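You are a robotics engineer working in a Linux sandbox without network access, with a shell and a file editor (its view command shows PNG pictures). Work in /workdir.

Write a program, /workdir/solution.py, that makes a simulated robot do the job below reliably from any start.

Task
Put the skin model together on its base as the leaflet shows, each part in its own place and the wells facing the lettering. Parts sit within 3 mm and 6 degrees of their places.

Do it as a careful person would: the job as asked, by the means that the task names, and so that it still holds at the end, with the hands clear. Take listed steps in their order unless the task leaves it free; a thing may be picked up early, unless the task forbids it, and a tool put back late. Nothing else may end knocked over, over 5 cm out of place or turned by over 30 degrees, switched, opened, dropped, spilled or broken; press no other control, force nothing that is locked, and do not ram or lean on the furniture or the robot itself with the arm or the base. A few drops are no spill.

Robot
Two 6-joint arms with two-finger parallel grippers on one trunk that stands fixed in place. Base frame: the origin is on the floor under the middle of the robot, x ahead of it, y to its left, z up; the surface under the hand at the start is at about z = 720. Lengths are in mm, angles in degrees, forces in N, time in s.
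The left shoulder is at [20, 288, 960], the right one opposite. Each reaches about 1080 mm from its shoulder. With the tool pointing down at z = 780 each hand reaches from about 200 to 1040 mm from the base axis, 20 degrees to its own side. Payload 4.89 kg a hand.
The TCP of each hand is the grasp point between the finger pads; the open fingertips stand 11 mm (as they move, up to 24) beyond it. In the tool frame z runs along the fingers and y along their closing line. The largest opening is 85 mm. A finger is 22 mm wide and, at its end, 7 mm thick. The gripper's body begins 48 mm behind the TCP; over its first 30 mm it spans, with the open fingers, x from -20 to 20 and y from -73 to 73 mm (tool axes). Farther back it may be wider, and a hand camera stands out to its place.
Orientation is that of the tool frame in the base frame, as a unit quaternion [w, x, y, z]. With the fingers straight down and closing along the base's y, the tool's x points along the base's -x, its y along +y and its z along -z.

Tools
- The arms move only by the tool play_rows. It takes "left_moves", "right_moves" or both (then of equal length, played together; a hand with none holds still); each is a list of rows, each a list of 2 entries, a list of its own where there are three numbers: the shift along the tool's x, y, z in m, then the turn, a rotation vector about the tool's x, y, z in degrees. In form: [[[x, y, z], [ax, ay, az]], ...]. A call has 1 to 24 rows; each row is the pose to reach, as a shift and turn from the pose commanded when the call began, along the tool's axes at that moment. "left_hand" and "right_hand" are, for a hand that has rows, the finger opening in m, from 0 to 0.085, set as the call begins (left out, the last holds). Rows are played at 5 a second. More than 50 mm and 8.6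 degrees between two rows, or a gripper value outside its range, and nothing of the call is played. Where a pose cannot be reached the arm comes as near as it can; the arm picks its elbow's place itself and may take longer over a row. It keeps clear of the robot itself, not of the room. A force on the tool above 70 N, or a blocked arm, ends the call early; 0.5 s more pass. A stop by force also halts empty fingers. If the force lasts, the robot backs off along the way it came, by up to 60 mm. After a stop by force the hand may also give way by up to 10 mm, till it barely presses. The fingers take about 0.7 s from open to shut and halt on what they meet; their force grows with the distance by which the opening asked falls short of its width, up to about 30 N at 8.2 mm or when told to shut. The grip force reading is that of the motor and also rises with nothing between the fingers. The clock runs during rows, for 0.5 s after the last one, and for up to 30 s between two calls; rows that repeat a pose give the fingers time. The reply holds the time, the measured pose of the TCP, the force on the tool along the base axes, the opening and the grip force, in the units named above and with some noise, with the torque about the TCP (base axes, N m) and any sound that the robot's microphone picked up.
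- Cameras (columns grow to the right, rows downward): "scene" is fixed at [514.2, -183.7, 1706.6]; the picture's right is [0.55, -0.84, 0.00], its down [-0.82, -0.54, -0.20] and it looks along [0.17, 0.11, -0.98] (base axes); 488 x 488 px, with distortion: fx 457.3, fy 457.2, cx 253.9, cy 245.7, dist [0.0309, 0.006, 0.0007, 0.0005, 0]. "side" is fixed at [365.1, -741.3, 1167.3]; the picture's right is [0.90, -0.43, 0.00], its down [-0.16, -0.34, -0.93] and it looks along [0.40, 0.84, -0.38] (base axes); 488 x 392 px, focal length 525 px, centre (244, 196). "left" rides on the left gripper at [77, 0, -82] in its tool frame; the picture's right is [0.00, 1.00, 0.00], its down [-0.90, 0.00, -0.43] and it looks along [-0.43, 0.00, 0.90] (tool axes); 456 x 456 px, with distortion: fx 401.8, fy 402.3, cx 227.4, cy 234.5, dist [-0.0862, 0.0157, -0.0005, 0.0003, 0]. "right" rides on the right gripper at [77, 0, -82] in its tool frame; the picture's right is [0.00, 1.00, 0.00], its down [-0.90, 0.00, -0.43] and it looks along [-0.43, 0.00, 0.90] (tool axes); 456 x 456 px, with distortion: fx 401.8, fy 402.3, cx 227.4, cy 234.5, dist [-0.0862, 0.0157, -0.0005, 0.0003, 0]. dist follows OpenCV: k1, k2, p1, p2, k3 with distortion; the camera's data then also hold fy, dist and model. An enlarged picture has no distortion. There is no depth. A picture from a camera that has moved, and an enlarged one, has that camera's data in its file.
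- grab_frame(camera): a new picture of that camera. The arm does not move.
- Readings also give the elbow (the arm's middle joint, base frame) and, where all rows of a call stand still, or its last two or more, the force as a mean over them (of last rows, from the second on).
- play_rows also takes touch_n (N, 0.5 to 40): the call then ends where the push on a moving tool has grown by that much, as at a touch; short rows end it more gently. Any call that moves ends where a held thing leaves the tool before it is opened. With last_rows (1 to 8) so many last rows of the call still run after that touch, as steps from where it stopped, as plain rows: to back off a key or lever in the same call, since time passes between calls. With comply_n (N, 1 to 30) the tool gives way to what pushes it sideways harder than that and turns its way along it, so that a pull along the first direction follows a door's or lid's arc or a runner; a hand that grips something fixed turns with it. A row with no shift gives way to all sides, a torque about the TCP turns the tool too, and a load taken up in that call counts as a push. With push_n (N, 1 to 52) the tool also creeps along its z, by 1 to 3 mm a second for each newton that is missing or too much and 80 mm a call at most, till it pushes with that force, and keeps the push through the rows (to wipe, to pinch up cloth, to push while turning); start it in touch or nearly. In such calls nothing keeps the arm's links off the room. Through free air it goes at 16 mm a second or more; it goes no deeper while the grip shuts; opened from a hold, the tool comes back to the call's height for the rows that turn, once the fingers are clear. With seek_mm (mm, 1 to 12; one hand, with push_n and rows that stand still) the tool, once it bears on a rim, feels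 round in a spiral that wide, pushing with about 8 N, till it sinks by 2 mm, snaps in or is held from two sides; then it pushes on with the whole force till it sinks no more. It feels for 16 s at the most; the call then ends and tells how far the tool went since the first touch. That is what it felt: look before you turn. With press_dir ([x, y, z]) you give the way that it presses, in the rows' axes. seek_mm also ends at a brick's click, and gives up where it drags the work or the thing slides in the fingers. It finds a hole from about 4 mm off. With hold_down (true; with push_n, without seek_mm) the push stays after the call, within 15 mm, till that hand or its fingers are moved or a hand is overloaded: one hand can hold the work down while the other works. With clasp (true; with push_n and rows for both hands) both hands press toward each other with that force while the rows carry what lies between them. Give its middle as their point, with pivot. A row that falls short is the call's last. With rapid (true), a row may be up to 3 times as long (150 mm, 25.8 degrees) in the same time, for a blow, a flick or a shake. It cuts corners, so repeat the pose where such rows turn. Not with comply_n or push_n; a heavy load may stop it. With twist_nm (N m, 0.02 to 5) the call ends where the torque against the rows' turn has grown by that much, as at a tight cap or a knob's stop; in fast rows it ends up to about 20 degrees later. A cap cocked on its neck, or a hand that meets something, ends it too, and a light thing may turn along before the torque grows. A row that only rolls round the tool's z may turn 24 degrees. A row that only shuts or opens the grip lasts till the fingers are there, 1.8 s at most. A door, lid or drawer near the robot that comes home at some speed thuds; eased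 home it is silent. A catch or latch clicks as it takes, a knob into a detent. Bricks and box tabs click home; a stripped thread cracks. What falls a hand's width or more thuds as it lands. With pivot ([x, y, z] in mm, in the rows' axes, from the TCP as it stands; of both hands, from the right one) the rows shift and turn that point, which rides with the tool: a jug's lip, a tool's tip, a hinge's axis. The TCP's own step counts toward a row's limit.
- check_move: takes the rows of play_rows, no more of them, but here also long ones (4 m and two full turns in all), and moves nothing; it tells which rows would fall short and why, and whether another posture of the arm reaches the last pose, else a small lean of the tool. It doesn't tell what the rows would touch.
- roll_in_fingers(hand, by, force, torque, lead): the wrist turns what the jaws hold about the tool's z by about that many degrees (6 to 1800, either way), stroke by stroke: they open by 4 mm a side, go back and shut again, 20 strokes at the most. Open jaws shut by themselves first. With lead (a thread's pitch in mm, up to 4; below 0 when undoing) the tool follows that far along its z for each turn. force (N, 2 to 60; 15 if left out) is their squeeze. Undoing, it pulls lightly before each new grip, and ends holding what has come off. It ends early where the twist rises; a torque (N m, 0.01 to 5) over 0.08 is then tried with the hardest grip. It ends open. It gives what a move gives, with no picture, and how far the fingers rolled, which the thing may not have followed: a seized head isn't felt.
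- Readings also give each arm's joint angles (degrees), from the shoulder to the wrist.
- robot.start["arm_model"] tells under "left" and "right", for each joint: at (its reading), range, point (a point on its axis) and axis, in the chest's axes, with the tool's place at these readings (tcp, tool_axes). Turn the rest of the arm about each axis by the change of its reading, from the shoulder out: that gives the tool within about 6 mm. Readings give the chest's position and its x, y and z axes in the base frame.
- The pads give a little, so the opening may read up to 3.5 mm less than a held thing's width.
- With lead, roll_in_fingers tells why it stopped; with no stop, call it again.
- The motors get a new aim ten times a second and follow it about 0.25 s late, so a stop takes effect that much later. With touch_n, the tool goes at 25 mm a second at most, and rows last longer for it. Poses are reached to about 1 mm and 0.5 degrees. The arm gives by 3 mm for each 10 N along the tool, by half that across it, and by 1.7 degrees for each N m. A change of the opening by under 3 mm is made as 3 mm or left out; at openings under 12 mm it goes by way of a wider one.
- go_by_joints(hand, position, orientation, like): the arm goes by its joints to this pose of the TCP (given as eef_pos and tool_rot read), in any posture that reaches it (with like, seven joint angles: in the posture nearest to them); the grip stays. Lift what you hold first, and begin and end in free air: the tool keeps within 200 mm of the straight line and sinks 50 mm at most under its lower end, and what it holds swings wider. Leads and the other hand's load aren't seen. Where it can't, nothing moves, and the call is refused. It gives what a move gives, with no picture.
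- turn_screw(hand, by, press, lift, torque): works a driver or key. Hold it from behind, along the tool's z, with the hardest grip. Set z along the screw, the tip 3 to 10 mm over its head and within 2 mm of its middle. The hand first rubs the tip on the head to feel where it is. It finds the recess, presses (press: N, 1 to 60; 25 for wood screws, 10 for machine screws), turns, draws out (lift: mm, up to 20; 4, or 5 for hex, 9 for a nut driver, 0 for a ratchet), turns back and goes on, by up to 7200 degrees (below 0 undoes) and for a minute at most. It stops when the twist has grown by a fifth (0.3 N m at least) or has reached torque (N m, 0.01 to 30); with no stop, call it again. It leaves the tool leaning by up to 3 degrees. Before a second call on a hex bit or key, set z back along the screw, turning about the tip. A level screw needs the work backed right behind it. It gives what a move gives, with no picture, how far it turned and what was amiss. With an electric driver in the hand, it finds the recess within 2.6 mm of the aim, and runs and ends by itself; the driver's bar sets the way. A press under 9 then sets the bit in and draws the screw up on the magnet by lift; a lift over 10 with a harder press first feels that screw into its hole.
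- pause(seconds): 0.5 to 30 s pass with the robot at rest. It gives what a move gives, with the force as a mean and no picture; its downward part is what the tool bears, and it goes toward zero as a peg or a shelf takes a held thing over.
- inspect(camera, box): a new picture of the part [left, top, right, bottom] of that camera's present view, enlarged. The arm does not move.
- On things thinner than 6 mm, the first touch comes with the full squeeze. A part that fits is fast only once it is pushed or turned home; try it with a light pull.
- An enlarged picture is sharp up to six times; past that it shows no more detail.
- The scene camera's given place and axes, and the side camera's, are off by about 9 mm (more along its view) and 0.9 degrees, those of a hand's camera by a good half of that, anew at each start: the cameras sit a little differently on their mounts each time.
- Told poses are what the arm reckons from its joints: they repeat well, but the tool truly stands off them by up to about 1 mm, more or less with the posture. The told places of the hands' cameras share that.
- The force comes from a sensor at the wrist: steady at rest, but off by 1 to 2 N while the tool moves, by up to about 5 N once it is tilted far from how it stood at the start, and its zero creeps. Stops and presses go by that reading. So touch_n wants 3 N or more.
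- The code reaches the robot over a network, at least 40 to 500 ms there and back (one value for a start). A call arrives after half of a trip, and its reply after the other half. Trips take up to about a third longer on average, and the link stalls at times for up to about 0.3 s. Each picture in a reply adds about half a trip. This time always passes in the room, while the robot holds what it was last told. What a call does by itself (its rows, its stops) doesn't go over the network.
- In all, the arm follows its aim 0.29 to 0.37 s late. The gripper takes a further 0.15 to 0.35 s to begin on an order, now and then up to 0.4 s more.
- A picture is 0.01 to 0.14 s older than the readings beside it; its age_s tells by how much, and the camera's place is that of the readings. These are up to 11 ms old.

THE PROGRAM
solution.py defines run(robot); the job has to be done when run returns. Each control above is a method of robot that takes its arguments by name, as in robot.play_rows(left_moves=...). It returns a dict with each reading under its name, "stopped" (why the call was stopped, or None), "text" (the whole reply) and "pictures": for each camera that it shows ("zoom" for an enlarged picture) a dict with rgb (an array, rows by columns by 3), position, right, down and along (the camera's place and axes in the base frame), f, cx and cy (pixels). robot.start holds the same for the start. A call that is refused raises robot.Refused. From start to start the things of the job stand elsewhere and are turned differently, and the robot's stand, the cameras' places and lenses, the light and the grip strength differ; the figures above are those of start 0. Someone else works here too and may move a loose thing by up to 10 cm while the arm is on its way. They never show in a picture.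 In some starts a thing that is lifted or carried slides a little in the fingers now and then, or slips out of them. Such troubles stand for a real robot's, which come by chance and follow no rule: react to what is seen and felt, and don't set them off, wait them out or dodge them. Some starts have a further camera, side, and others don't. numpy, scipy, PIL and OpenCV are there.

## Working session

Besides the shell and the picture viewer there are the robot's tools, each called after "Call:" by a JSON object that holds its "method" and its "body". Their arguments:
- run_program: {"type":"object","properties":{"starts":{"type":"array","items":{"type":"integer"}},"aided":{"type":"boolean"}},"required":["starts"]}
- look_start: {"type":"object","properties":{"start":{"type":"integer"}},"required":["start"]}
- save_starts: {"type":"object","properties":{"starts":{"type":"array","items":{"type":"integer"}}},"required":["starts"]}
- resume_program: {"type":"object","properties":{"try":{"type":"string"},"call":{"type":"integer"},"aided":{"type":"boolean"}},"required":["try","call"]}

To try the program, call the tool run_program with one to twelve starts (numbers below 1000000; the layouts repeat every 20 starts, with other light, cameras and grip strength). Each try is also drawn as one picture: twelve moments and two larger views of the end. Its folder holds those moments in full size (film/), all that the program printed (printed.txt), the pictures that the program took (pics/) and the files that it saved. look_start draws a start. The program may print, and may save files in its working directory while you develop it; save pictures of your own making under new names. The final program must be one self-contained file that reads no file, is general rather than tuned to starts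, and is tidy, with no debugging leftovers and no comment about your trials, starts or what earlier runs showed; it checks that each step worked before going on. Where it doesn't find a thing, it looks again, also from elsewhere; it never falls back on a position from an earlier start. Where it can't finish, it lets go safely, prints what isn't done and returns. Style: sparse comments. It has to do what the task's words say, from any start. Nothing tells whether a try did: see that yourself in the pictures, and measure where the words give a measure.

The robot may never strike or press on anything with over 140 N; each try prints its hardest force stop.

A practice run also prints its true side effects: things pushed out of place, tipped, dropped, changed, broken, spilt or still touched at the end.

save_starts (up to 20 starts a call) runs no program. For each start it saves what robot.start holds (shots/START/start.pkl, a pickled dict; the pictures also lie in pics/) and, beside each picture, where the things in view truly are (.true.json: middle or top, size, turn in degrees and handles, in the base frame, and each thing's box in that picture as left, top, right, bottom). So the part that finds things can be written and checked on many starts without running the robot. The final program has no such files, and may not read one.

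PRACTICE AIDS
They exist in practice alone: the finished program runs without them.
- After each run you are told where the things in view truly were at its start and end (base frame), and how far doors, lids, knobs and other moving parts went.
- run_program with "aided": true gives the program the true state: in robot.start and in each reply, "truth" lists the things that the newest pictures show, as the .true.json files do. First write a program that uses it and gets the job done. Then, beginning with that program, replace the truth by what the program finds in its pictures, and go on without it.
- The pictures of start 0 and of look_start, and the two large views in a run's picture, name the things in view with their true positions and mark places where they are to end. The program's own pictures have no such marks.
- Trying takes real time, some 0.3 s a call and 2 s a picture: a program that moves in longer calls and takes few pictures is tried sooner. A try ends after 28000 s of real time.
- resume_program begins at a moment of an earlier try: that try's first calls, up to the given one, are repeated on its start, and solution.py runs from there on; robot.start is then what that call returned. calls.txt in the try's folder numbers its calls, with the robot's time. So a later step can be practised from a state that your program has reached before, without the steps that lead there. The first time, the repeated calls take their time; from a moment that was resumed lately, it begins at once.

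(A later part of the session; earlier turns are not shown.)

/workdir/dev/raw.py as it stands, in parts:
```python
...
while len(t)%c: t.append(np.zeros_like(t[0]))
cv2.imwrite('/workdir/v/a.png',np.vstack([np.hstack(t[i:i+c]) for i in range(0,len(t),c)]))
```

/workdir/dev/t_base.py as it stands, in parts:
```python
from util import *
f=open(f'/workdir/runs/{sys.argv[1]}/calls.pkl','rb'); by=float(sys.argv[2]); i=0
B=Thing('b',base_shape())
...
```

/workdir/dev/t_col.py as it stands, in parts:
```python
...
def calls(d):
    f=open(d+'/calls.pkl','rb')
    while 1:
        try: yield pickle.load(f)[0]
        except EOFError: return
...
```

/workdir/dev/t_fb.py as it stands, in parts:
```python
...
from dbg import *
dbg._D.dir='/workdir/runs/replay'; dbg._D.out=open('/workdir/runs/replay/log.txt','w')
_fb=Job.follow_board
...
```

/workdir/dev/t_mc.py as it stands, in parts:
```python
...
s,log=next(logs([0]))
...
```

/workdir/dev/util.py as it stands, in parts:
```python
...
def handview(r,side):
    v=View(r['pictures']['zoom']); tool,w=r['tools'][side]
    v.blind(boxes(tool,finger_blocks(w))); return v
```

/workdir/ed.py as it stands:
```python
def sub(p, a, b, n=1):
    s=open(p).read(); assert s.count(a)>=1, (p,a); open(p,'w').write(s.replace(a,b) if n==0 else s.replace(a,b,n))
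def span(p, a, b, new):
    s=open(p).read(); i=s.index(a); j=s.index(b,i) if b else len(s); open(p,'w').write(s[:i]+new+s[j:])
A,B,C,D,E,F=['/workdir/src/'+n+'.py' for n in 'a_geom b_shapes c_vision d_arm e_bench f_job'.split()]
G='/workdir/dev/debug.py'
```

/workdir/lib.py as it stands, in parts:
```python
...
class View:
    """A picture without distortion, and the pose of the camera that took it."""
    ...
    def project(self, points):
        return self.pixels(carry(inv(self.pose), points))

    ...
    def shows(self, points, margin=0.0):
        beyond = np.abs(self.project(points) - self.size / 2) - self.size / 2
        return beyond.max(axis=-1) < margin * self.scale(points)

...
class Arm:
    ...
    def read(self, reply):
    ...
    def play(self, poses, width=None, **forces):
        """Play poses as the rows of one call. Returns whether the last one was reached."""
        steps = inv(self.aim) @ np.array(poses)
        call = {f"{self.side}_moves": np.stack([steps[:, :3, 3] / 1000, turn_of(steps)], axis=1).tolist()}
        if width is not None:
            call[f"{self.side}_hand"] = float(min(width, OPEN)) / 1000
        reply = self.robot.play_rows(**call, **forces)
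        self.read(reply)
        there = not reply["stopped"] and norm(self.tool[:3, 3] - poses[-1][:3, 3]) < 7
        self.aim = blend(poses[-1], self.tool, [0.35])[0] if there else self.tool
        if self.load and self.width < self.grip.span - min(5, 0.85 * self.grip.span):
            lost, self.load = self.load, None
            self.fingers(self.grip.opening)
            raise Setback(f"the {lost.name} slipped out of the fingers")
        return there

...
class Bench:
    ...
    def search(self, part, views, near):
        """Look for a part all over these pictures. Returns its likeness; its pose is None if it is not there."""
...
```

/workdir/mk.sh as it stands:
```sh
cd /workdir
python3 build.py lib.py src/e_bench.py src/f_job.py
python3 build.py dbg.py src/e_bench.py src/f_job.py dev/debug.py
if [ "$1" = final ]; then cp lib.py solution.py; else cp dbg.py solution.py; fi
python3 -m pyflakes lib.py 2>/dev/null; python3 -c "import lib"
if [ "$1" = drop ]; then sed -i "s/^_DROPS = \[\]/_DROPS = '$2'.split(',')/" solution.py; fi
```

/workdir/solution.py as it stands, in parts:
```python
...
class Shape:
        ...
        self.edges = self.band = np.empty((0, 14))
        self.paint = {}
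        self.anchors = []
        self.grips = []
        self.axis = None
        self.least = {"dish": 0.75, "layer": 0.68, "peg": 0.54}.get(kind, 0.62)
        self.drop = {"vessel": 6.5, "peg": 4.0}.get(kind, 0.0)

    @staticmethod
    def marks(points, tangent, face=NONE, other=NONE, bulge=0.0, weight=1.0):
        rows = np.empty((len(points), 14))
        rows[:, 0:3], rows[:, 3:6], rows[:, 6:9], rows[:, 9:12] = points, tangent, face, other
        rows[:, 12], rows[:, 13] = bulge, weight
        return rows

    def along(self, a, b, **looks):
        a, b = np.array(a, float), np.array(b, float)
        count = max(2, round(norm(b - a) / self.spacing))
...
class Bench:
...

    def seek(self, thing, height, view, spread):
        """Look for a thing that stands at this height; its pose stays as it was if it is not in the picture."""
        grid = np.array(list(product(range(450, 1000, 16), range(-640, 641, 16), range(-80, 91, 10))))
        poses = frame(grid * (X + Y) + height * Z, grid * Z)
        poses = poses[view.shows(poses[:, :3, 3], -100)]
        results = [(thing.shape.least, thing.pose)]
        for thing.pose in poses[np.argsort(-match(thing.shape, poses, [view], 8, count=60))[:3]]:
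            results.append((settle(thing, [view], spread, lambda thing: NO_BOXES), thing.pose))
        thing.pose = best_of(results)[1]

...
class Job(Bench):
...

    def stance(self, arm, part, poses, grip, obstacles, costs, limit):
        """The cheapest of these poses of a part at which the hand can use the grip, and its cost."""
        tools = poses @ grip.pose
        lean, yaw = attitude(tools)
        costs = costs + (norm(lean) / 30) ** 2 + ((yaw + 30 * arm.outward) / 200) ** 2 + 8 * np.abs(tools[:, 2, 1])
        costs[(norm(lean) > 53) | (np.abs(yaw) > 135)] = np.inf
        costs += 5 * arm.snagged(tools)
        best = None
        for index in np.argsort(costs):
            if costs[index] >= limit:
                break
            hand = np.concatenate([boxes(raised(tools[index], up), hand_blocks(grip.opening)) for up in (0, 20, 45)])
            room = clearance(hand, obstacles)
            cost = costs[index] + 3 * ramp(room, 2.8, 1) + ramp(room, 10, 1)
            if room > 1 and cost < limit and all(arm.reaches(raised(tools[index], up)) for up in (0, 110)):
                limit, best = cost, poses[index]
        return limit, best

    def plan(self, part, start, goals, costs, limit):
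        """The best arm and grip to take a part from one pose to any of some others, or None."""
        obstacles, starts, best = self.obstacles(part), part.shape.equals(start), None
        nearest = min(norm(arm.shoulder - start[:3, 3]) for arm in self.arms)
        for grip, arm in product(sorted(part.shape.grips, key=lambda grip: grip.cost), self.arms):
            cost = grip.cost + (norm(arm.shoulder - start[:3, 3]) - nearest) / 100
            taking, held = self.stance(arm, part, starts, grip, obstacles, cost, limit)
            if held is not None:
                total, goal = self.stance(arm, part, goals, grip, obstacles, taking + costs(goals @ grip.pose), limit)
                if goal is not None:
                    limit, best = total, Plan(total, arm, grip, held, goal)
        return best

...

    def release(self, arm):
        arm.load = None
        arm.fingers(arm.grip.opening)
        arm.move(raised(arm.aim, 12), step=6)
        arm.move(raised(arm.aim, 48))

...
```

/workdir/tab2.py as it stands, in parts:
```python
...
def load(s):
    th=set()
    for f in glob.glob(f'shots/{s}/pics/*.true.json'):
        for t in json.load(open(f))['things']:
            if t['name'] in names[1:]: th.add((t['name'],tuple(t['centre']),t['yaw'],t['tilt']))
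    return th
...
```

Call:
{"method": "run_program", "body": {"starts": [112,113,114,115,116,117,118,119,127,147,124,129]}}

```text
start 112: the program ran to its end; ended at 853 s after 357 calls; force stops 0; side effects: none; picture: runs/029_start112/film.png
truly, at the start (base frame, mm): fat layer middle [870.0, 120.0, 741.0], turned -90.0 degrees; dermis layer middle [870.0, -140.0, 746.0], turned -90.0 degrees; epidermis layer middle [801.0, -10.0, 734.0], turned -90.0 degrees; model artery middle [750.0, 190.0, 742.0], turned -90.0 degrees; model vein middle [750.0, -210.0, 742.0], turned -90.0 degrees; hair follicle middle [660.0, 215.0, 762.0], turned -90.0 degrees; sweat gland middle [660.0, -185.0, 751.0], turned -90.0 degrees; nerve ending middle [588.0, 295.0, 740.0], turned -47.0 degrees; hair follicle middle [660.0, -235.0, 762.0], turned -90.0 degrees; yellow toner plug middle [642.0, -334.0, 726.0], turned 90.0 degrees; purple toner plug middle [642.0, -377.0, 726.0], turned 90.0 degrees; yellow toner plug middle [702.0, -356.0, 726.0], turned 90.0 degrees; purple toner plug middle [702.0, -398.0, 726.0], turned 90.0 degrees; red toner plug middle [642.0, -419.0, 726.0], turned 90.0 degrees; skin model base middle [705.0, -10.0, 776.0], turned -90.0 degrees; red toner plug middle [702.0, -440.0, 726.0], turned 90.0 degrees
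truly, at the end (base frame, mm): fat layer middle [705.0, -10.0, 763.0], turned -90.0 degrees; dermis layer middle [705.0, -10.0, 794.0], turned -90.0 degrees; epidermis layer middle [705.0, -10.0, 818.0], turned -90.0 degrees; model artery middle [706.0, 6.0, 776.0], turned -90.0 degrees; model vein middle [706.0, -26.0, 776.0], turned -90.0 degrees; hair follicle middle [683.0, 33.0, 822.0], turned -165.0 degrees; sweat gland middle [683.0, 5.0, 811.0], turned -45.0 degrees; nerve ending middle [683.0, -23.0, 808.0], turned -77.0 degrees; hair follicle middle [683.0, -52.0, 822.0], turned -45.0 degrees; orange toner plug middle [642.0, -462.0, 726.0], turned 90.0 degrees; blue toner plug middle [642.0, -504.0, 726.0], turned 90.0 degrees; red toner plug middle [642.0, -419.0, 726.0], turned 90.0 degrees; green toner plug middle [642.0, -547.0, 726.0], turned 90.0 degrees; purple toner plug middle [642.0, -377.0, 726.0], turned 90.0 degrees; yellow toner plug middle [642.0, -334.0, 726.0], turned 90.0 degrees; purple face towel middle [700.0, 426.0, 743.0], its own corners [[628.0, 504.0, 728.0], [622.0, 347.0, 739.0], [764.0, 355.0, 753.0], [716.0, 482.0, 763.0]], 29% lying open
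The skin model is put together.

start 113: the program ran to its end; ended at 683 s after 328 calls; force stops 0; side effects: none; picture: runs/029_start113/film.png
truly, at the start (base frame, mm): fat layer middle [853.0, 222.0, 741.0], turned 107.0 degrees; dermis layer middle [870.0, -90.0, 746.0], turned -90.0 degrees; epidermis layer middle [801.0, 40.0, 734.0], turned -90.0 degrees; model artery middle [750.0, 240.0, 742.0], turned -90.0 degrees; model vein middle [750.0, -160.0, 742.0], turned -90.0 degrees; hair follicle middle [660.0, 265.0, 762.0], turned -90.0 degrees; sweat gland middle [659.0, -95.0, 751.0], turned -122.0 degrees; nerve ending middle [654.0, 159.0, 748.0], turned -11.0 degrees; hair follicle middle [660.0, -185.0, 762.0], turned -90.0 degrees; yellow toner plug middle [642.0, -284.0, 726.0], turned 90.0 degrees; purple face towel middle [700.0, 476.0, 743.0], its own corners [[628.0, 554.0, 728.0], [622.0, 397.0, 739.0], [764.0, 405.0, 753.0], [716.0, 532.0, 763.0]], 29% lying open; white towel dish middle [700.0, 475.0, 740.0], turned -90.0 degrees; purple toner plug middle [642.0, -327.0, 726.0], turned 90.0 degrees; yellow toner plug middle [702.0, -306.0, 726.0], turned 90.0 degrees; red toner plug middle [642.0, -369.0, 726.0], turned 90.0 degrees; purple toner plug middle [702.0, -348.0, 726.0], turned 90.0 degrees
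truly, at the end (base frame, mm): fat layer middle [705.0, 40.0, 763.0], turned -90.0 degrees; dermis layer middle [705.0, 40.0, 794.0], turned -90.0 degrees; epidermis layer middle [705.0, 40.0, 818.0], turned -90.0 degrees; model artery middle [705.0, 57.0, 776.0], turned -90.0 degrees; model vein middle [706.0, 24.0, 776.0], turned -90.0 degrees; hair follicle middle [683.0, -2.0, 822.0], turned -135.0 degrees; sweat gland middle [682.0, 54.0, 811.0], turned -93.0 degrees; nerve ending middle [683.0, 26.0, 808.0], turned -25.0 degrees; hair follicle middle [682.0, 82.0, 822.0], turned -30.0 degrees; green toner plug middle [642.0, -497.0, 726.0], turned 90.0 degrees; blue toner plug middle [642.0, -454.0, 726.0], turned 90.0 degrees; orange toner plug middle [642.0, -412.0, 726.0], turned 90.0 degrees; red toner plug middle [642.0, -369.0, 726.0], turned 90.0 degrees; purple toner plug middle [642.0, -327.0, 726.0], turned 90.0 degrees; purple face towel middle [700.0, 476.0, 743.0], its own corners [[628.0, 554.0, 728.0], [622.0, 397.0, 739.0], [764.0, 405.0, 753.0], [716.0, 532.0, 763.0]], 29% lying open; white towel dish middle [700.0, 475.0, 740.0], turned -90.0 degrees
The skin model is put together.

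start 114: the program ran to its end; ended at 579 s after 303 calls; force stops 0; side effects: none; picture: runs/029_start114/film.png
truly, at the start (base frame, mm): fat layer middle [817.0, 288.0, 741.0], turned 1.0 degrees; dermis layer middle [870.0, 10.0, 746.0], turned -90.0 degrees; epidermis layer middle [851.0, 197.0, 734.0], turned -178.0 degrees; model artery middle [750.0, 340.0, 742.0], turned -90.0 degrees; model vein middle [750.0, -60.0, 742.0], turned -90.0 degrees; hair follicle middle [660.0, 365.0, 762.0], turned -90.0 degrees; sweat gland middle [683.0, 14.0, 751.0], turned 63.0 degrees; nerve ending middle [671.0, 444.0, 740.0], turned 142.0 degrees; hair follicle middle [660.0, -85.0, 762.0], turned -90.0 degrees; skin model base middle [705.0, 140.0, 776.0], turned -90.0 degrees; yellow toner plug middle [642.0, -184.0, 726.0], turned 90.0 degrees; purple toner plug middle [642.0, -227.0, 726.0], turned 90.0 degrees; parts board middle [765.0, 140.0, 731.0], turned -90.0 degrees; yellow toner plug middle [702.0, -206.0, 726.0], turned 90.0 degrees; red toner plug middle [642.0, -269.0, 726.0], turned 90.0 degrees; purple toner plug middle [702.0, -248.0, 726.0], turned 90.0 degrees
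truly, at the end (base frame, mm): fat layer middle [705.0, 140.0, 763.0], turned -90.0 degrees; dermis layer middle [705.0, 140.0, 794.0], turned -90.0 degrees; epidermis layer middle [705.0, 140.0, 818.0], turned -90.0 degrees; model artery middle [706.0, 156.0, 776.0], turned -90.0 degrees; model vein middle [705.0, 124.0, 776.0], turned -90.0 degrees; hair follicle middle [683.0, 183.0, 822.0], turned -164.0 degrees; sweat gland middle [683.0, 155.0, 811.0], turned 48.0 degrees; nerve ending middle [683.0, 127.0, 808.0], turned 80.0 degrees; hair follicle middle [683.0, 98.0, 822.0], turned -15.0 degrees; green toner plug middle [642.0, -397.0, 726.0], turned 90.0 degrees; blue toner plug middle [642.0, -354.0, 726.0], turned 90.0 degrees; orange toner plug middle [642.0, -312.0, 726.0], turned 90.0 degrees; purple face towel middle [700.0, 576.0, 743.0], its own corners [[628.0, 654.0, 728.0], [622.0, 497.0, 739.0], [764.0, 505.0, 753.0], [716.0, 632.0, 763.0]], 29% lying open; green toner plug middle [702.0, -418.0, 726.0], turned 90.0 degrees; white towel dish middle [700.0, 575.0, 740.0], turned -90.0 degrees; red toner plug middle [642.0, -269.0, 726.0], turned 90.0 degrees
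The skin model is put together.

start 115: the program ran to its end; ended at 642 s after 334 calls; force stops 0; side effects: none; picture: runs/029_start115/film.png
truly, at the start (base frame, mm): fat layer middle [848.0, 234.0, 741.0], turned -79.0 degrees; dermis layer middle [884.0, -130.0, 746.0], turned -95.0 degrees; epidermis layer middle [801.0, 40.0, 734.0], turned -90.0 degrees; model artery middle [750.0, 240.0, 742.0], turned -90.0 degrees; model vein middle [750.0, -160.0, 742.0], turned -90.0 degrees; hair follicle middle [660.0, 265.0, 762.0], turned -90.0 degrees; sweat gland middle [668.0, -91.0, 751.0], turned -11.0 degrees; nerve ending middle [669.0, 185.0, 748.0], turned -117.0 degrees; hair follicle middle [660.0, -185.0, 762.0], turned -90.0 degrees; purple toner plug middle [642.0, -327.0, 726.0], turned 90.0 degrees; yellow toner plug middle [642.0, -284.0, 726.0], turned 90.0 degrees; red toner plug middle [642.0, -369.0, 726.0], turned 90.0 degrees; orange toner plug middle [642.0, -412.0, 726.0], turned 90.0 degrees; yellow toner plug middle [702.0, -306.0, 726.0], turned 90.0 degrees; purple toner plug middle [702.0, -348.0, 726.0], turned 90.0 degrees; red toner plug middle [702.0, -390.0, 726.0], turned 90.0 degrees
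truly, at the end (base frame, mm): fat layer middle [706.0, 40.0, 763.0], turned -90.0 degrees; dermis layer middle [705.0, 40.0, 794.0], turned -90.0 degrees; epidermis layer middle [706.0, 40.0, 818.0], turned -90.0 degrees; model artery middle [706.0, 56.0, 776.0], turned -90.0 degrees; model vein middle [705.0, 24.0, 776.0], turned -90.0 degrees; hair follicle middle [683.0, 82.0, 822.0], turned -165.0 degrees; sweat gland middle [683.0, 53.0, 811.0], turned 49.0 degrees; nerve ending middle [683.0, 26.0, 808.0], turned 168.0 degrees; hair follicle middle [683.0, -3.0, 822.0], turned 0.0 degrees; green toner plug middle [642.0, -497.0, 726.0], turned 90.0 degrees; blue toner plug middle [642.0, -454.0, 726.0], turned 90.0 degrees; orange toner plug middle [642.0, -412.0, 726.0], turned 90.0 degrees; red toner plug middle [642.0, -369.0, 726.0], turned 90.0 degrees; purple toner plug middle [642.0, -327.0, 726.0], turned 90.0 degrees; purple face towel middle [700.0, 476.0, 743.0], its own corners [[628.0, 554.0, 728.0], [622.0, 397.0, 739.0], [764.0, 405.0, 753.0], [716.0, 532.0, 763.0]], 29% lying open; white towel dish middle [700.0, 475.0, 740.0], turned -90.0 degrees
The skin model is put together.

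start 116: the program ran to its end; ended at 590 s after 317 calls; force stops 0; side effects: none; picture: runs/029_start116/film.png
truly, at the start (base frame, mm): fat layer middle [868.0, 261.0, 741.0], turned -115.0 degrees; dermis layer middle [880.0, -90.0, 746.0], turned -105.0 degrees; epidermis layer middle [801.0, 90.0, 734.0], turned -90.0 degrees; model artery middle [750.0, 290.0, 742.0], turned -90.0 degrees; model vein middle [750.0, -110.0, 742.0], turned -90.0 degrees; hair follicle middle [660.0, 315.0, 762.0], turned -90.0 degrees; sweat gland middle [692.0, -77.0, 751.0], turned 14.0 degrees; nerve ending middle [587.0, 162.0, 740.0], turned -177.0 degrees; hair follicle middle [660.0, -135.0, 762.0], turned -90.0 degrees; yellow toner plug middle [642.0, -234.0, 726.0], turned 90.0 degrees; purple toner plug middle [642.0, -277.0, 726.0], turned 90.0 degrees; skin model base middle [705.0, 90.0, 776.0], turned -90.0 degrees; yellow toner plug middle [702.0, -256.0, 726.0], turned 90.0 degrees; red toner plug middle [642.0, -319.0, 726.0], turned 90.0 degrees; purple toner plug middle [702.0, -298.0, 726.0], turned 90.0 degrees; orange toner plug middle [642.0, -362.0, 726.0], turned 90.0 degrees
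truly, at the end (base frame, mm): fat layer middle [705.0, 90.0, 763.0], turned -90.0 degrees; dermis layer middle [705.0, 90.0, 794.0], turned -90.0 degrees; epidermis layer middle [705.0, 90.0, 818.0], turned -90.0 degrees; model artery middle [705.0, 106.0, 776.0], turned -90.0 degrees; model vein middle [704.0, 74.0, 776.0], turned -90.0 degrees; hair follicle middle [683.0, 131.0, 822.0], turned -150.0 degrees; sweat gland middle [683.0, 104.0, 811.0], turned 73.0 degrees; nerve ending middle [683.0, 75.0, 808.0], turned 124.0 degrees; hair follicle middle [682.0, 47.0, 822.0], turned -15.0 degrees; green toner plug middle [642.0, -447.0, 726.0], turned 90.0 degrees; blue toner plug middle [642.0, -404.0, 726.0], turned 90.0 degrees; orange toner plug middle [642.0, -362.0, 726.0], turned 90.0 degrees; red toner plug middle [642.0, -319.0, 726.0], turned 90.0 degrees; purple face towel middle [700.0, 526.0, 743.0], its own corners [[628.0, 604.0, 728.0], [622.0, 447.0, 739.0], [764.0, 455.0, 753.0], [716.0, 582.0, 763.0]], 29% lying open; white towel dish middle [700.0, 525.0, 740.0], turned -90.0 degrees; green toner plug middle [702.0, -468.0, 726.0], turned 90.0 degrees
The skin model is put together.

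start 117: the program ran to its end; ended at 630 s after 338 calls; force stops 0; side effects: none; picture: runs/029_start117/film.png
truly, at the start (base frame, mm): fat layer middle [894.0, -8.0, 741.0], turned 94.0 degrees; dermis layer middle [870.0, -190.0, 746.0], turned -90.0 degrees; epidermis layer middle [801.0, -60.0, 734.0], turned -90.0 degrees; model artery middle [750.0, 140.0, 742.0], turned -90.0 degrees; model vein middle [750.0, -260.0, 742.0], turned -90.0 degrees; hair follicle middle [660.0, 165.0, 762.0], turned -90.0 degrees; sweat gland middle [690.0, -349.0, 743.0], turned -12.0 degrees; nerve ending middle [691.0, 169.0, 748.0], turned -174.0 degrees; hair follicle middle [660.0, -285.0, 762.0], turned -90.0 degrees; skin model base middle [705.0, -60.0, 776.0], turned -90.0 degrees; parts board middle [765.0, -60.0, 731.0], turned -90.0 degrees; yellow toner plug middle [642.0, -384.0, 726.0], turned 90.0 degrees; purple toner plug middle [642.0, -427.0, 726.0], turned 90.0 degrees; red toner plug middle [642.0, -469.0, 726.0], turned 90.0 degrees; orange toner plug middle [642.0, -512.0, 726.0], turned 90.0 degrees; yellow toner plug middle [702.0, -406.0, 726.0], turned 90.0 degrees
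truly, at the end (base frame, mm): fat layer middle [705.0, -60.0, 763.0], turned -90.0 degrees; dermis layer middle [705.0, -59.0, 794.0], turned -90.0 degrees; epidermis layer middle [705.0, -60.0, 818.0], turned -90.0 degrees; model artery middle [705.0, -44.0, 776.0], turned -90.0 degrees; model vein middle [706.0, -76.0, 776.0], turned -90.0 degrees; hair follicle middle [682.0, -101.0, 822.0], turned -165.0 degrees; sweat gland middle [683.0, -45.0, 811.0], turned 63.0 degrees; nerve ending middle [682.0, -73.0, 808.0], turned 109.0 degrees; hair follicle middle [683.0, -17.0, 822.0], turned -30.0 degrees; red toner plug middle [642.0, -469.0, 726.0], turned 90.0 degrees; orange toner plug middle [642.0, -512.0, 726.0], turned 90.0 degrees; purple toner plug middle [642.0, -427.0, 726.0], turned 90.0 degrees; blue toner plug middle [642.0, -554.0, 726.0], turned 90.0 degrees; yellow toner plug middle [642.0, -384.0, 726.0], turned 90.0 degrees; green toner plug middle [642.0, -597.0, 726.0], turned 90.0 degrees; red toner plug middle [702.0, -490.0, 726.0], turned 90.0 degrees
The skin model is put together.

start 118: the program ran to its end; ended at 801 s after 379 calls; force stops 0; side effects: none; picture: runs/029_start118/film.png
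truly, at the start (base frame, mm): fat layer middle [893.0, 206.0, 741.0], turned -90.0 degrees; dermis layer middle [870.0, -90.0, 746.0], turned -90.0 degrees; epidermis layer middle [801.0, 40.0, 734.0], turned -90.0 degrees; model artery middle [750.0, 240.0, 742.0], turned -90.0 degrees; model vein middle [750.0, -160.0, 742.0], turned -90.0 degrees; hair follicle middle [660.0, 265.0, 762.0], turned -90.0 degrees; sweat gland middle [660.0, -238.0, 743.0], turned -114.0 degrees; nerve ending middle [699.0, 332.0, 740.0], turned 29.0 degrees; hair follicle middle [660.0, -185.0, 762.0], turned -90.0 degrees; purple toner plug middle [702.0, -348.0, 726.0], turned 90.0 degrees; red toner plug middle [702.0, -390.0, 726.0], turned 90.0 degrees; red toner plug middle [642.0, -369.0, 726.0], turned 90.0 degrees; yellow toner plug middle [702.0, -306.0, 726.0], turned 90.0 degrees; purple toner plug middle [642.0, -327.0, 726.0], turned 90.0 degrees; orange toner plug middle [702.0, -433.0, 726.0], turned 90.0 degrees; orange toner plug middle [642.0, -412.0, 726.0], turned 90.0 degrees
truly, at the end (base frame, mm): fat layer middle [705.0, 40.0, 763.0], turned -90.0 degrees; dermis layer middle [706.0, 40.0, 794.0], turned -90.0 degrees; epidermis layer middle [705.0, 40.0, 818.0], turned -90.0 degrees; model artery middle [705.0, 56.0, 776.0], turned -90.0 degrees; model vein middle [705.0, 24.0, 776.0], turned -90.0 degrees; hair follicle middle [683.0, -2.0, 822.0], turned -150.0 degrees; sweat gland middle [683.0, 54.0, 811.0], turned -71.0 degrees; nerve ending middle [683.0, 26.0, 808.0], turned -46.0 degrees; hair follicle middle [682.0, 82.0, 822.0], turned 131.0 degrees; green toner plug middle [642.0, -497.0, 726.0], turned 90.0 degrees; blue toner plug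 middle [642.0, -454.0, 726.0], turned 90.0 degrees; orange toner plug middle [642.0, -412.0, 726.0], turned 90.0 degrees; red toner plug middle [642.0, -369.0, 726.0], turned 90.0 degrees; purple toner plug middle [642.0, -327.0, 726.0], turned 90.0 degrees; purple face towel middle [700.0, 476.0, 743.0], its own corners [[628.0, 554.0, 728.0], [622.0, 397.0, 739.0], [764.0, 405.0, 753.0], [716.0, 532.0, 763.0]], 29% lying open; white towel dish middle [700.0, 475.0, 740.0], turned -90.0 degrees
The skin model is put together.

start 119: the program ran to its end; ended at 727 s after 321 calls; force stops 0; side effects: none; picture: runs/029_start119/film.png
truly, at the start (base frame, mm): fat layer middle [873.0, 239.0, 741.0], turned 89.0 degrees; dermis layer middle [898.0, -3.0, 746.0], turned 93.0 degrees; epidermis layer middle [801.0, 40.0, 734.0], turned -90.0 degrees; model artery middle [750.0, 240.0, 742.0], turned -90.0 degrees; model vein middle [750.0, -160.0, 742.0], turned -90.0 degrees; hair follicle middle [660.0, 265.0, 762.0], turned -90.0 degrees; sweat gland middle [682.0, -81.0, 751.0], turned 71.0 degrees; nerve ending middle [647.0, 179.0, 748.0], turned 20.0 degrees; hair follicle middle [660.0, -185.0, 762.0], turned -90.0 degrees; skin model base middle [705.0, 40.0, 776.0], turned -90.0 degrees; yellow toner plug middle [642.0, -284.0, 726.0], turned 90.0 degrees; purple toner plug middle [642.0, -327.0, 726.0], turned 90.0 degrees; red toner plug middle [642.0, -369.0, 726.0], turned 90.0 degrees; orange toner plug middle [642.0, -412.0, 726.0], turned 90.0 degrees; yellow toner plug middle [702.0, -306.0, 726.0], turned 90.0 degrees; purple toner plug middle [702.0, -348.0, 726.0], turned 90.0 degrees
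truly, at the end (base frame, mm): fat layer middle [705.0, 40.0, 763.0], turned -90.0 degrees; dermis layer middle [705.0, 40.0, 794.0], turned -90.0 degrees; epidermis layer middle [705.0, 40.0, 818.0], turned -90.0 degrees; model artery middle [705.0, 56.0, 776.0], turned -90.0 degrees; model vein middle [705.0, 24.0, 776.0], turned -90.0 degrees; hair follicle middle [682.0, 83.0, 822.0], turned -165.0 degrees; sweat gland middle [683.0, 55.0, 811.0], turned 85.0 degrees; nerve ending middle [683.0, 26.0, 808.0], turned -71.0 degrees; hair follicle middle [683.0, -2.0, 822.0], turned -15.0 degrees; green toner plug middle [642.0, -497.0, 726.0], turned 90.0 degrees; blue toner plug middle [642.0, -454.0, 726.0], turned 90.0 degrees; orange toner plug middle [642.0, -412.0, 726.0], turned 90.0 degrees; red toner plug middle [642.0, -369.0, 726.0], turned 90.0 degrees; purple toner plug middle [642.0, -327.0, 726.0], turned 90.0 degrees; purple face towel middle [700.0, 476.0, 743.0], its own corners [[628.0, 554.0, 728.0], [622.0, 397.0, 739.0], [764.0, 405.0, 753.0], [716.0, 532.0, 763.0]], 29% lying open; white towel dish middle [700.0, 475.0, 740.0], turned -90.0 degrees
The skin model is put together.

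start 127: the program ran to its end; ended at 684 s after 367 calls; force stops 0; side effects: none; picture: runs/029_start127/film.png
truly, at the start (base frame, mm): fat layer middle [870.0, 170.0, 741.0], turned -90.0 degrees; dermis layer middle [900.0, -152.0, 746.0], turned -93.0 degrees; epidermis layer middle [801.0, 40.0, 734.0], turned -90.0 degrees; model artery middle [750.0, 240.0, 742.0], turned -90.0 degrees; model vein middle [750.0, -160.0, 742.0], turned -90.0 degrees; hair follicle middle [660.0, 265.0, 762.0], turned -90.0 degrees; sweat gland middle [696.0, -196.0, 751.0], turned -8.0 degrees; nerve ending middle [619.0, 176.0, 748.0], turned 124.0 degrees; hair follicle middle [660.0, -185.0, 762.0], turned -90.0 degrees; orange toner plug middle [642.0, -412.0, 726.0], turned 90.0 degrees; red toner plug middle [642.0, -369.0, 726.0], turned 90.0 degrees; blue toner plug middle [642.0, -454.0, 726.0], turned 90.0 degrees; purple toner plug middle [642.0, -327.0, 726.0], turned 90.0 degrees; red toner plug middle [702.0, -390.0, 726.0], turned 90.0 degrees; orange toner plug middle [702.0, -433.0, 726.0], turned 90.0 degrees; purple toner plug middle [702.0, -348.0, 726.0], turned 90.0 degrees
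truly, at the end (base frame, mm): fat layer middle [706.0, 40.0, 763.0], turned -90.0 degrees; dermis layer middle [705.0, 40.0, 794.0], turned -90.0 degrees; epidermis layer middle [705.0, 40.0, 818.0], turned -90.0 degrees; model artery middle [706.0, 56.0, 776.0], turned -90.0 degrees; model vein middle [705.0, 24.0, 776.0], turned -90.0 degrees; hair follicle middle [683.0, -2.0, 822.0], turned -150.0 degrees; sweat gland middle [683.0, 54.0, 811.0], turned -109.0 degrees; nerve ending middle [683.0, 26.0, 808.0], turned 50.0 degrees; hair follicle middle [683.0, 82.0, 822.0], turned -15.0 degrees; green toner plug middle [642.0, -497.0, 726.0], turned 90.0 degrees; blue toner plug middle [642.0, -454.0, 726.0], turned 90.0 degrees; orange toner plug middle [642.0, -412.0, 726.0], turned 90.0 degrees; red toner plug middle [642.0, -369.0, 726.0], turned 90.0 degrees; purple toner plug middle [642.0, -327.0, 726.0], turned 90.0 degrees; purple face towel middle [700.0, 476.0, 743.0], its own corners [[628.0, 554.0, 728.0], [622.0, 397.0, 739.0], [764.0, 405.0, 753.0], [716.0, 532.0, 763.0]], 29% lying open; white towel dish middle [700.0, 475.0, 740.0], turned -90.0 degrees
The skin model is put together.

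start 147: the program ran to its end; ended at 939 s after 441 calls; force stops 0; side effects: none; picture: runs/029_start147/film.png
truly, at the start (base frame, mm): fat layer middle [870.0, 170.0, 741.0], turned -90.0 degrees; dermis layer middle [900.0, -152.0, 746.0], turned -93.0 degrees; epidermis layer middle [801.0, 40.0, 734.0], turned -90.0 degrees; model artery middle [750.0, 240.0, 742.0], turned -90.0 degrees; model vein middle [750.0, -160.0, 742.0], turned -90.0 degrees; hair follicle middle [660.0, 265.0, 762.0], turned -90.0 degrees; sweat gland middle [696.0, -196.0, 751.0], turned -8.0 degrees; nerve ending middle [619.0, 176.0, 748.0], turned 124.0 degrees; hair follicle middle [660.0, -185.0, 762.0], turned -90.0 degrees; skin model base middle [705.0, 40.0, 776.0], turned -90.0 degrees; yellow toner plug middle [642.0, -284.0, 726.0], turned 90.0 degrees; purple toner plug middle [642.0, -327.0, 726.0], turned 90.0 degrees; yellow toner plug middle [702.0, -306.0, 726.0], turned 90.0 degrees; parts board middle [765.0, 40.0, 731.0], turned -90.0 degrees; red toner plug middle [642.0, -369.0, 726.0], turned 90.0 degrees; purple toner plug middle [702.0, -348.0, 726.0], turned 90.0 degrees
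truly, at the end (base frame, mm): fat layer middle [705.0, 40.0, 763.0], turned -90.0 degrees; dermis layer middle [705.0, 40.0, 794.0], turned -90.0 degrees; epidermis layer middle [705.0, 40.0, 818.0], turned -90.0 degrees; model artery middle [705.0, 56.0, 776.0], turned -90.0 degrees; model vein middle [705.0, 24.0, 776.0], turned -90.0 degrees; hair follicle middle [683.0, 82.0, 822.0], turned -150.0 degrees; sweat gland middle [682.0, 54.0, 811.0], turned 80.0 degrees; nerve ending middle [682.0, 26.0, 808.0], turned -117.0 degrees; hair follicle middle [682.0, -2.0, 822.0], turned -15.0 degrees; green toner plug middle [642.0, -497.0, 726.0], turned 90.0 degrees; blue toner plug middle [642.0, -454.0, 726.0], turned 90.0 degrees; orange toner plug middle [642.0, -412.0, 726.0], turned 90.0 degrees; red toner plug middle [642.0, -369.0, 726.0], turned 90.0 degrees; purple toner plug middle [642.0, -327.0, 726.0], turned 90.0 degrees; purple face towel middle [700.0, 476.0, 743.0], its own corners [[628.0, 554.0, 728.0], [622.0, 397.0, 739.0], [764.0, 405.0, 753.0], [716.0, 532.0, 763.0]], 29% lying open; white towel dish middle [700.0, 475.0, 740.0], turned -90.0 degrees
The skin model is put together.

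start 124: the program ran to its end; ended at 705 s after 388 calls; force stops 0; side effects: none; picture: runs/029_start124/film.png
truly, at the start (base frame, mm): fat layer middle [870.0, 170.0, 741.0], turned -90.0 degrees; dermis layer middle [870.0, -90.0, 746.0], turned -90.0 degrees; epidermis layer middle [801.0, 40.0, 734.0], turned -90.0 degrees; model artery middle [750.0, 240.0, 742.0], turned -90.0 degrees; model vein middle [750.0, -160.0, 742.0], turned -90.0 degrees; hair follicle middle [660.0, 265.0, 762.0], turned -90.0 degrees; sweat gland middle [692.0, -243.0, 743.0], turned 42.0 degrees; nerve ending middle [583.0, 248.0, 740.0], turned 86.0 degrees; hair follicle middle [660.0, -185.0, 762.0], turned -90.0 degrees; yellow toner plug middle [642.0, -284.0, 726.0], turned 90.0 degrees; purple toner plug middle [642.0, -327.0, 726.0], turned 90.0 degrees; yellow toner plug middle [702.0, -306.0, 726.0], turned 90.0 degrees; red toner plug middle [642.0, -369.0, 726.0], turned 90.0 degrees; purple toner plug middle [702.0, -348.0, 726.0], turned 90.0 degrees; orange toner plug middle [642.0, -412.0, 726.0], turned 90.0 degrees; red toner plug middle [702.0, -390.0, 726.0], turned 90.0 degrees
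truly, at the end (base frame, mm): fat layer middle [705.0, 40.0, 763.0], turned -90.0 degrees; dermis layer middle [706.0, 40.0, 794.0], turned -90.0 degrees; epidermis layer middle [705.0, 40.0, 818.0], turned -90.0 degrees; model artery middle [706.0, 56.0, 776.0], turned 90.0 degrees; model vein middle [706.0, 24.0, 776.0], turned -90.0 degrees; hair follicle middle [683.0, 83.0, 822.0], turned -149.0 degrees; sweat gland middle [683.0, 55.0, 811.0], turned 103.0 degrees; nerve ending middle [683.0, 27.0, 808.0], turned 18.0 degrees; hair follicle middle [683.0, -2.0, 822.0], turned -31.0 degrees; green toner plug middle [642.0, -497.0, 726.0], turned 90.0 degrees; blue toner plug middle [642.0, -454.0, 726.0], turned 90.0 degrees; orange toner plug middle [642.0, -412.0, 726.0], turned 90.0 degrees; red toner plug middle [642.0, -369.0, 726.0], turned 90.0 degrees; purple toner plug middle [642.0, -327.0, 726.0], turned 90.0 degrees; purple face towel middle [700.0, 476.0, 743.0], its own corners [[628.0, 554.0, 728.0], [622.0, 397.0, 739.0], [764.0, 405.0, 753.0], [716.0, 532.0, 763.0]], 29% lying open; white towel dish middle [700.0, 475.0, 740.0], turned -90.0 degrees
The skin model is put together.

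start 129: the program ran to its end; ended at 671 s after 355 calls; force stops 0; side effects: none; picture: runs/029_start129/film.png
truly, at the start (base frame, mm): fat layer middle [870.0, 220.0, 741.0], turned -90.0 degrees; dermis layer middle [882.0, 21.0, 746.0], turned -81.0 degrees; epidermis layer middle [801.0, 90.0, 734.0], turned -90.0 degrees; model artery middle [750.0, 290.0, 742.0], turned -90.0 degrees; model vein middle [750.0, -110.0, 742.0], turned -90.0 degrees; hair follicle middle [660.0, 315.0, 762.0], turned -90.0 degrees; sweat gland middle [677.0, -199.0, 727.0], turned 0.0 degrees; nerve ending middle [631.0, 348.0, 740.0], turned -169.0 degrees; hair follicle middle [660.0, -135.0, 762.0], turned -90.0 degrees; skin model base middle [705.0, 90.0, 776.0], turned -90.0 degrees; parts board middle [765.0, 90.0, 731.0], turned -90.0 degrees; purple toner plug middle [642.0, -277.0, 726.0], turned 90.0 degrees; yellow toner plug middle [642.0, -234.0, 726.0], turned 90.0 degrees; red toner plug middle [642.0, -319.0, 726.0], turned 90.0 degrees; yellow toner plug middle [702.0, -256.0, 726.0], turned 90.0 degrees; purple toner plug middle [702.0, -298.0, 726.0], turned 90.0 degrees
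truly, at the end (base frame, mm): fat layer middle [705.0, 90.0, 763.0], turned -90.0 degrees; dermis layer middle [705.0, 90.0, 794.0], turned -90.0 degrees; epidermis layer middle [705.0, 90.0, 818.0], turned -90.0 degrees; model artery middle [705.0, 106.0, 776.0], turned -90.0 degrees; model vein middle [705.0, 74.0, 776.0], turned -90.0 degrees; hair follicle middle [683.0, 48.0, 822.0], turned -165.0 degrees; sweat gland middle [683.0, 105.0, 811.0], turned 34.0 degrees; nerve ending middle [683.0, 76.0, 808.0], turned 115.0 degrees; hair follicle middle [683.0, 133.0, 822.0], turned -15.0 degrees; green toner plug middle [642.0, -447.0, 726.0], turned 90.0 degrees; blue toner plug middle [642.0, -404.0, 726.0], turned 90.0 degrees; orange toner plug middle [642.0, -362.0, 726.0], turned 90.0 degrees; red toner plug middle [642.0, -319.0, 726.0], turned 90.0 degrees; purple face towel middle [700.0, 526.0, 743.0], its own corners [[628.0, 604.0, 728.0], [622.0, 447.0, 739.0], [764.0, 455.0, 753.0], [716.0, 582.0, 763.0]], 29% lying open; white towel dish middle [700.0, 525.0, 740.0], turned -90.0 degrees; green toner plug middle [702.0, -468.0, 726.0], turned 90.0 degrees
The skin model is put together.
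```

```bash
cd /workdir; for r in runs/029_*; do echo "$r: $(grep SETBACK $r/log.txt | sed 's/SETBACK the //; s/ [0-9]*s\]/]/; s/ out of the fingers//' | tr '\n' ';')"; done; cat > dev/t_let.py <<'E'
from util import *
ims=[]
for d in sorted(glob.glob('/workdir/runs/02[89]_start1[01]?')):
    f=open(d+'/calls.pkl','rb'); log=open(d+'/log.txt').read()
    by=float(re.search(r'calibrate \[ *[\d.]+ +([-\d.]+)',log)[1]); V=[]
    for i in range(37):
        (name,kw,r),=pickle.load(f)
        if name=='inspect' and kw['camera']=='scene' and i>20: V.append(View(r['pictures']['zoom']))
    def patch(P):
        v=max(V,key=lambda v:v.shows(P.reshape(-1,3)[::37]).sum())
        return cv2.remap(v.rgb.astype(np.uint8),v.project(P).astype(np.float32),None,cv2.INTER_LINEAR)[:,:,::-1]
    u,w=np.meshgrid(np.linspace(75,-75,220),np.linspace(675,650,36)); a=patch(np.dstack([w,u+by,0*u+750]))
    u,w=np.meshgrid(np.linspace(140,-140,220),np.linspace(130,0,100)); b=patch(np.dstack([942+w*.42,u+by,720+w*.9]))
    ims.append(np.vstack([b,a]))
cv2.imwrite('/workdir/v/a.png',np.vstack([np.hstack(ims[i:i+5]) for i in range(0,20,5)]))
E
cd dev && python3 t_let.py
```

```text
runs/029_start112: [145] dermis slipped;
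runs/029_start113: 
runs/029_start114: 
runs/029_start115: 
runs/029_start116: 
runs/029_start117: 
runs/029_start118: [52] fat layer slipped;[247] left hair slipped;
runs/029_start119: 
runs/029_start124: [47] fat layer is no longer where it was;[98] artery slipped;
runs/029_start127: [170] sweat gland slipped;
runs/029_start129: 
runs/029_start147: [197] nerve ending slipped;[330] epidermis slipped;[376] epidermis slipped;
```

View /workdir/v/a.png

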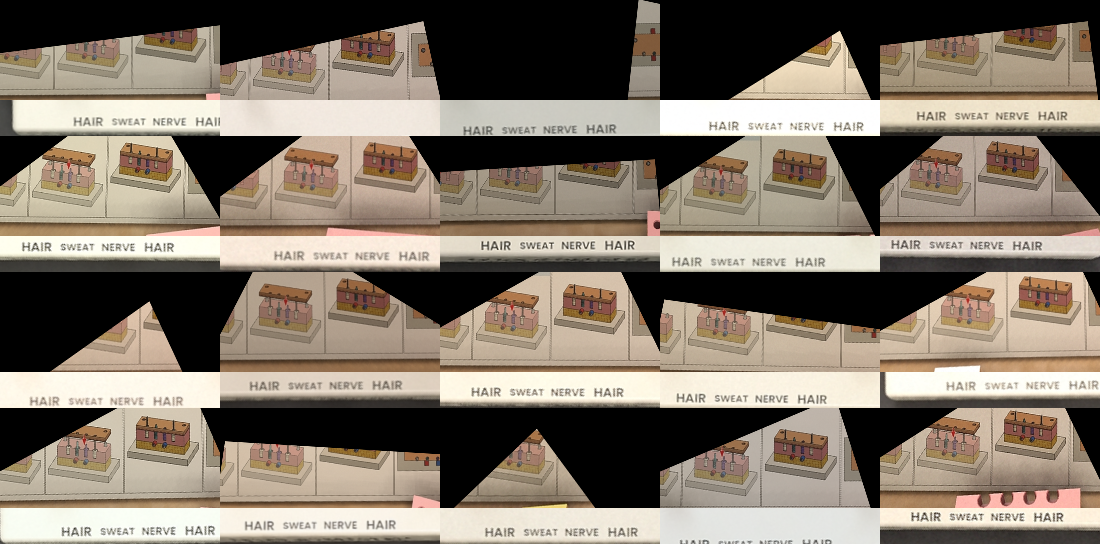

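```bash
cd /workdir && cat build.py && sh mk.sh final && wc solution.py && awk 'length>120' solution.py; python3 -m pyflakes solution.py; python3 - <<'E'
import ast,re,collections
s=open('/workdir/solution.py').read(); t=ast.parse(s)
words=collections.Counter(re.findall(r'[A-Za-z_]\w*',s))
for n in ast.walk(t):
    if isinstance(n,(ast.FunctionDef,ast.ClassDef)) and words[n.name]<2: print('unused def',n.name)
    if isinstance(n,ast.FunctionDef):
        used={m.id for m in ast.walk(n) if isinstance(m,ast.Name) and isinstance(m.ctx,ast.Load)}
        for a in n.args.args:
            if a.arg not in used: print('unused arg',n.name,a.arg)
        for m in ast.walk(n):
            if isinstance(m,ast.Name) and isinstance(m.ctx,ast.Store) and m.id not in used and m.id!='_': print('unused var',n.name,m.id)
    if isinstance(n,ast.Name) and isinstance(n.ctx,ast.Store) and words[n.id]<2: print('unused name',n.id)
    if isinstance(n,ast.Attribute) and isinstance(n.ctx,ast.Store) and words[n.attr]<2: print('unused attr',n.attr)
    if isinstance(n,ast.alias) and words[(n.asname or n.name)]<2: print('unused import',n.name)
E
grep -n "#" solution.py; grep -n -i "open(\|truth\|pickle\|imwrite\|sleep\|pause" solution.py
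```

```text
import sys
parts=['src/a_geom.py','src/b_shapes.py','src/c_vision.py','src/d_arm.py']+sys.argv[2:]
open(sys.argv[1],'w').write('\n\n\n'.join(open(p).read().strip('\n') for p in parts)+'\n')
 1693 10238 83068 solution.py
unused def run
unused attr __doc__
unused arg seek self
unused arg stance self
unused arg stance part
unused arg release self
34:# Hue, its tolerance and the least saturation.
45:# Geometry
190:# Shapes
510:# Vision
850:# The arms
957:# Finding things
959:# How far a part may be from where it is thought to be: along and round x, y and z.
1296:# The job
1343:            # Upright and, on a peg, with the jaws' flat side to the front, where the other hand watches from.
python3.13: No module named pyflakes
```

```bash
cd /workdir && cat > e7.py <<'E'
from ed import *
sub(F,'    def stance(self, arm, part, poses,','    @staticmethod\n    def stance(arm, poses,')
sub(F,'self.stance(arm, part, ','self.stance(arm, ',0)
sub(F,'    def release(self, arm):','    @staticmethod\n    def release(arm):')
sub(E,'    def seek(self, thing,','    @staticmethod\n    def seek(thing,')
E
PYTHONPATH=. python3 e7.py && rm -rf src_v3 && cp -r src src_v3 && sh mk.sh drop "fat layer,vein,dermis,nerve ending,right hair,epidermis" && grep -n "^_DROPS" solution.py && cd dev && python3 t_dry.py 0 3
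```

```text
1772:_DROPS = 'fat layer,vein,dermis,nerve ending,right hair,epidermis'.split(',')
done 0 3 23 23s
```

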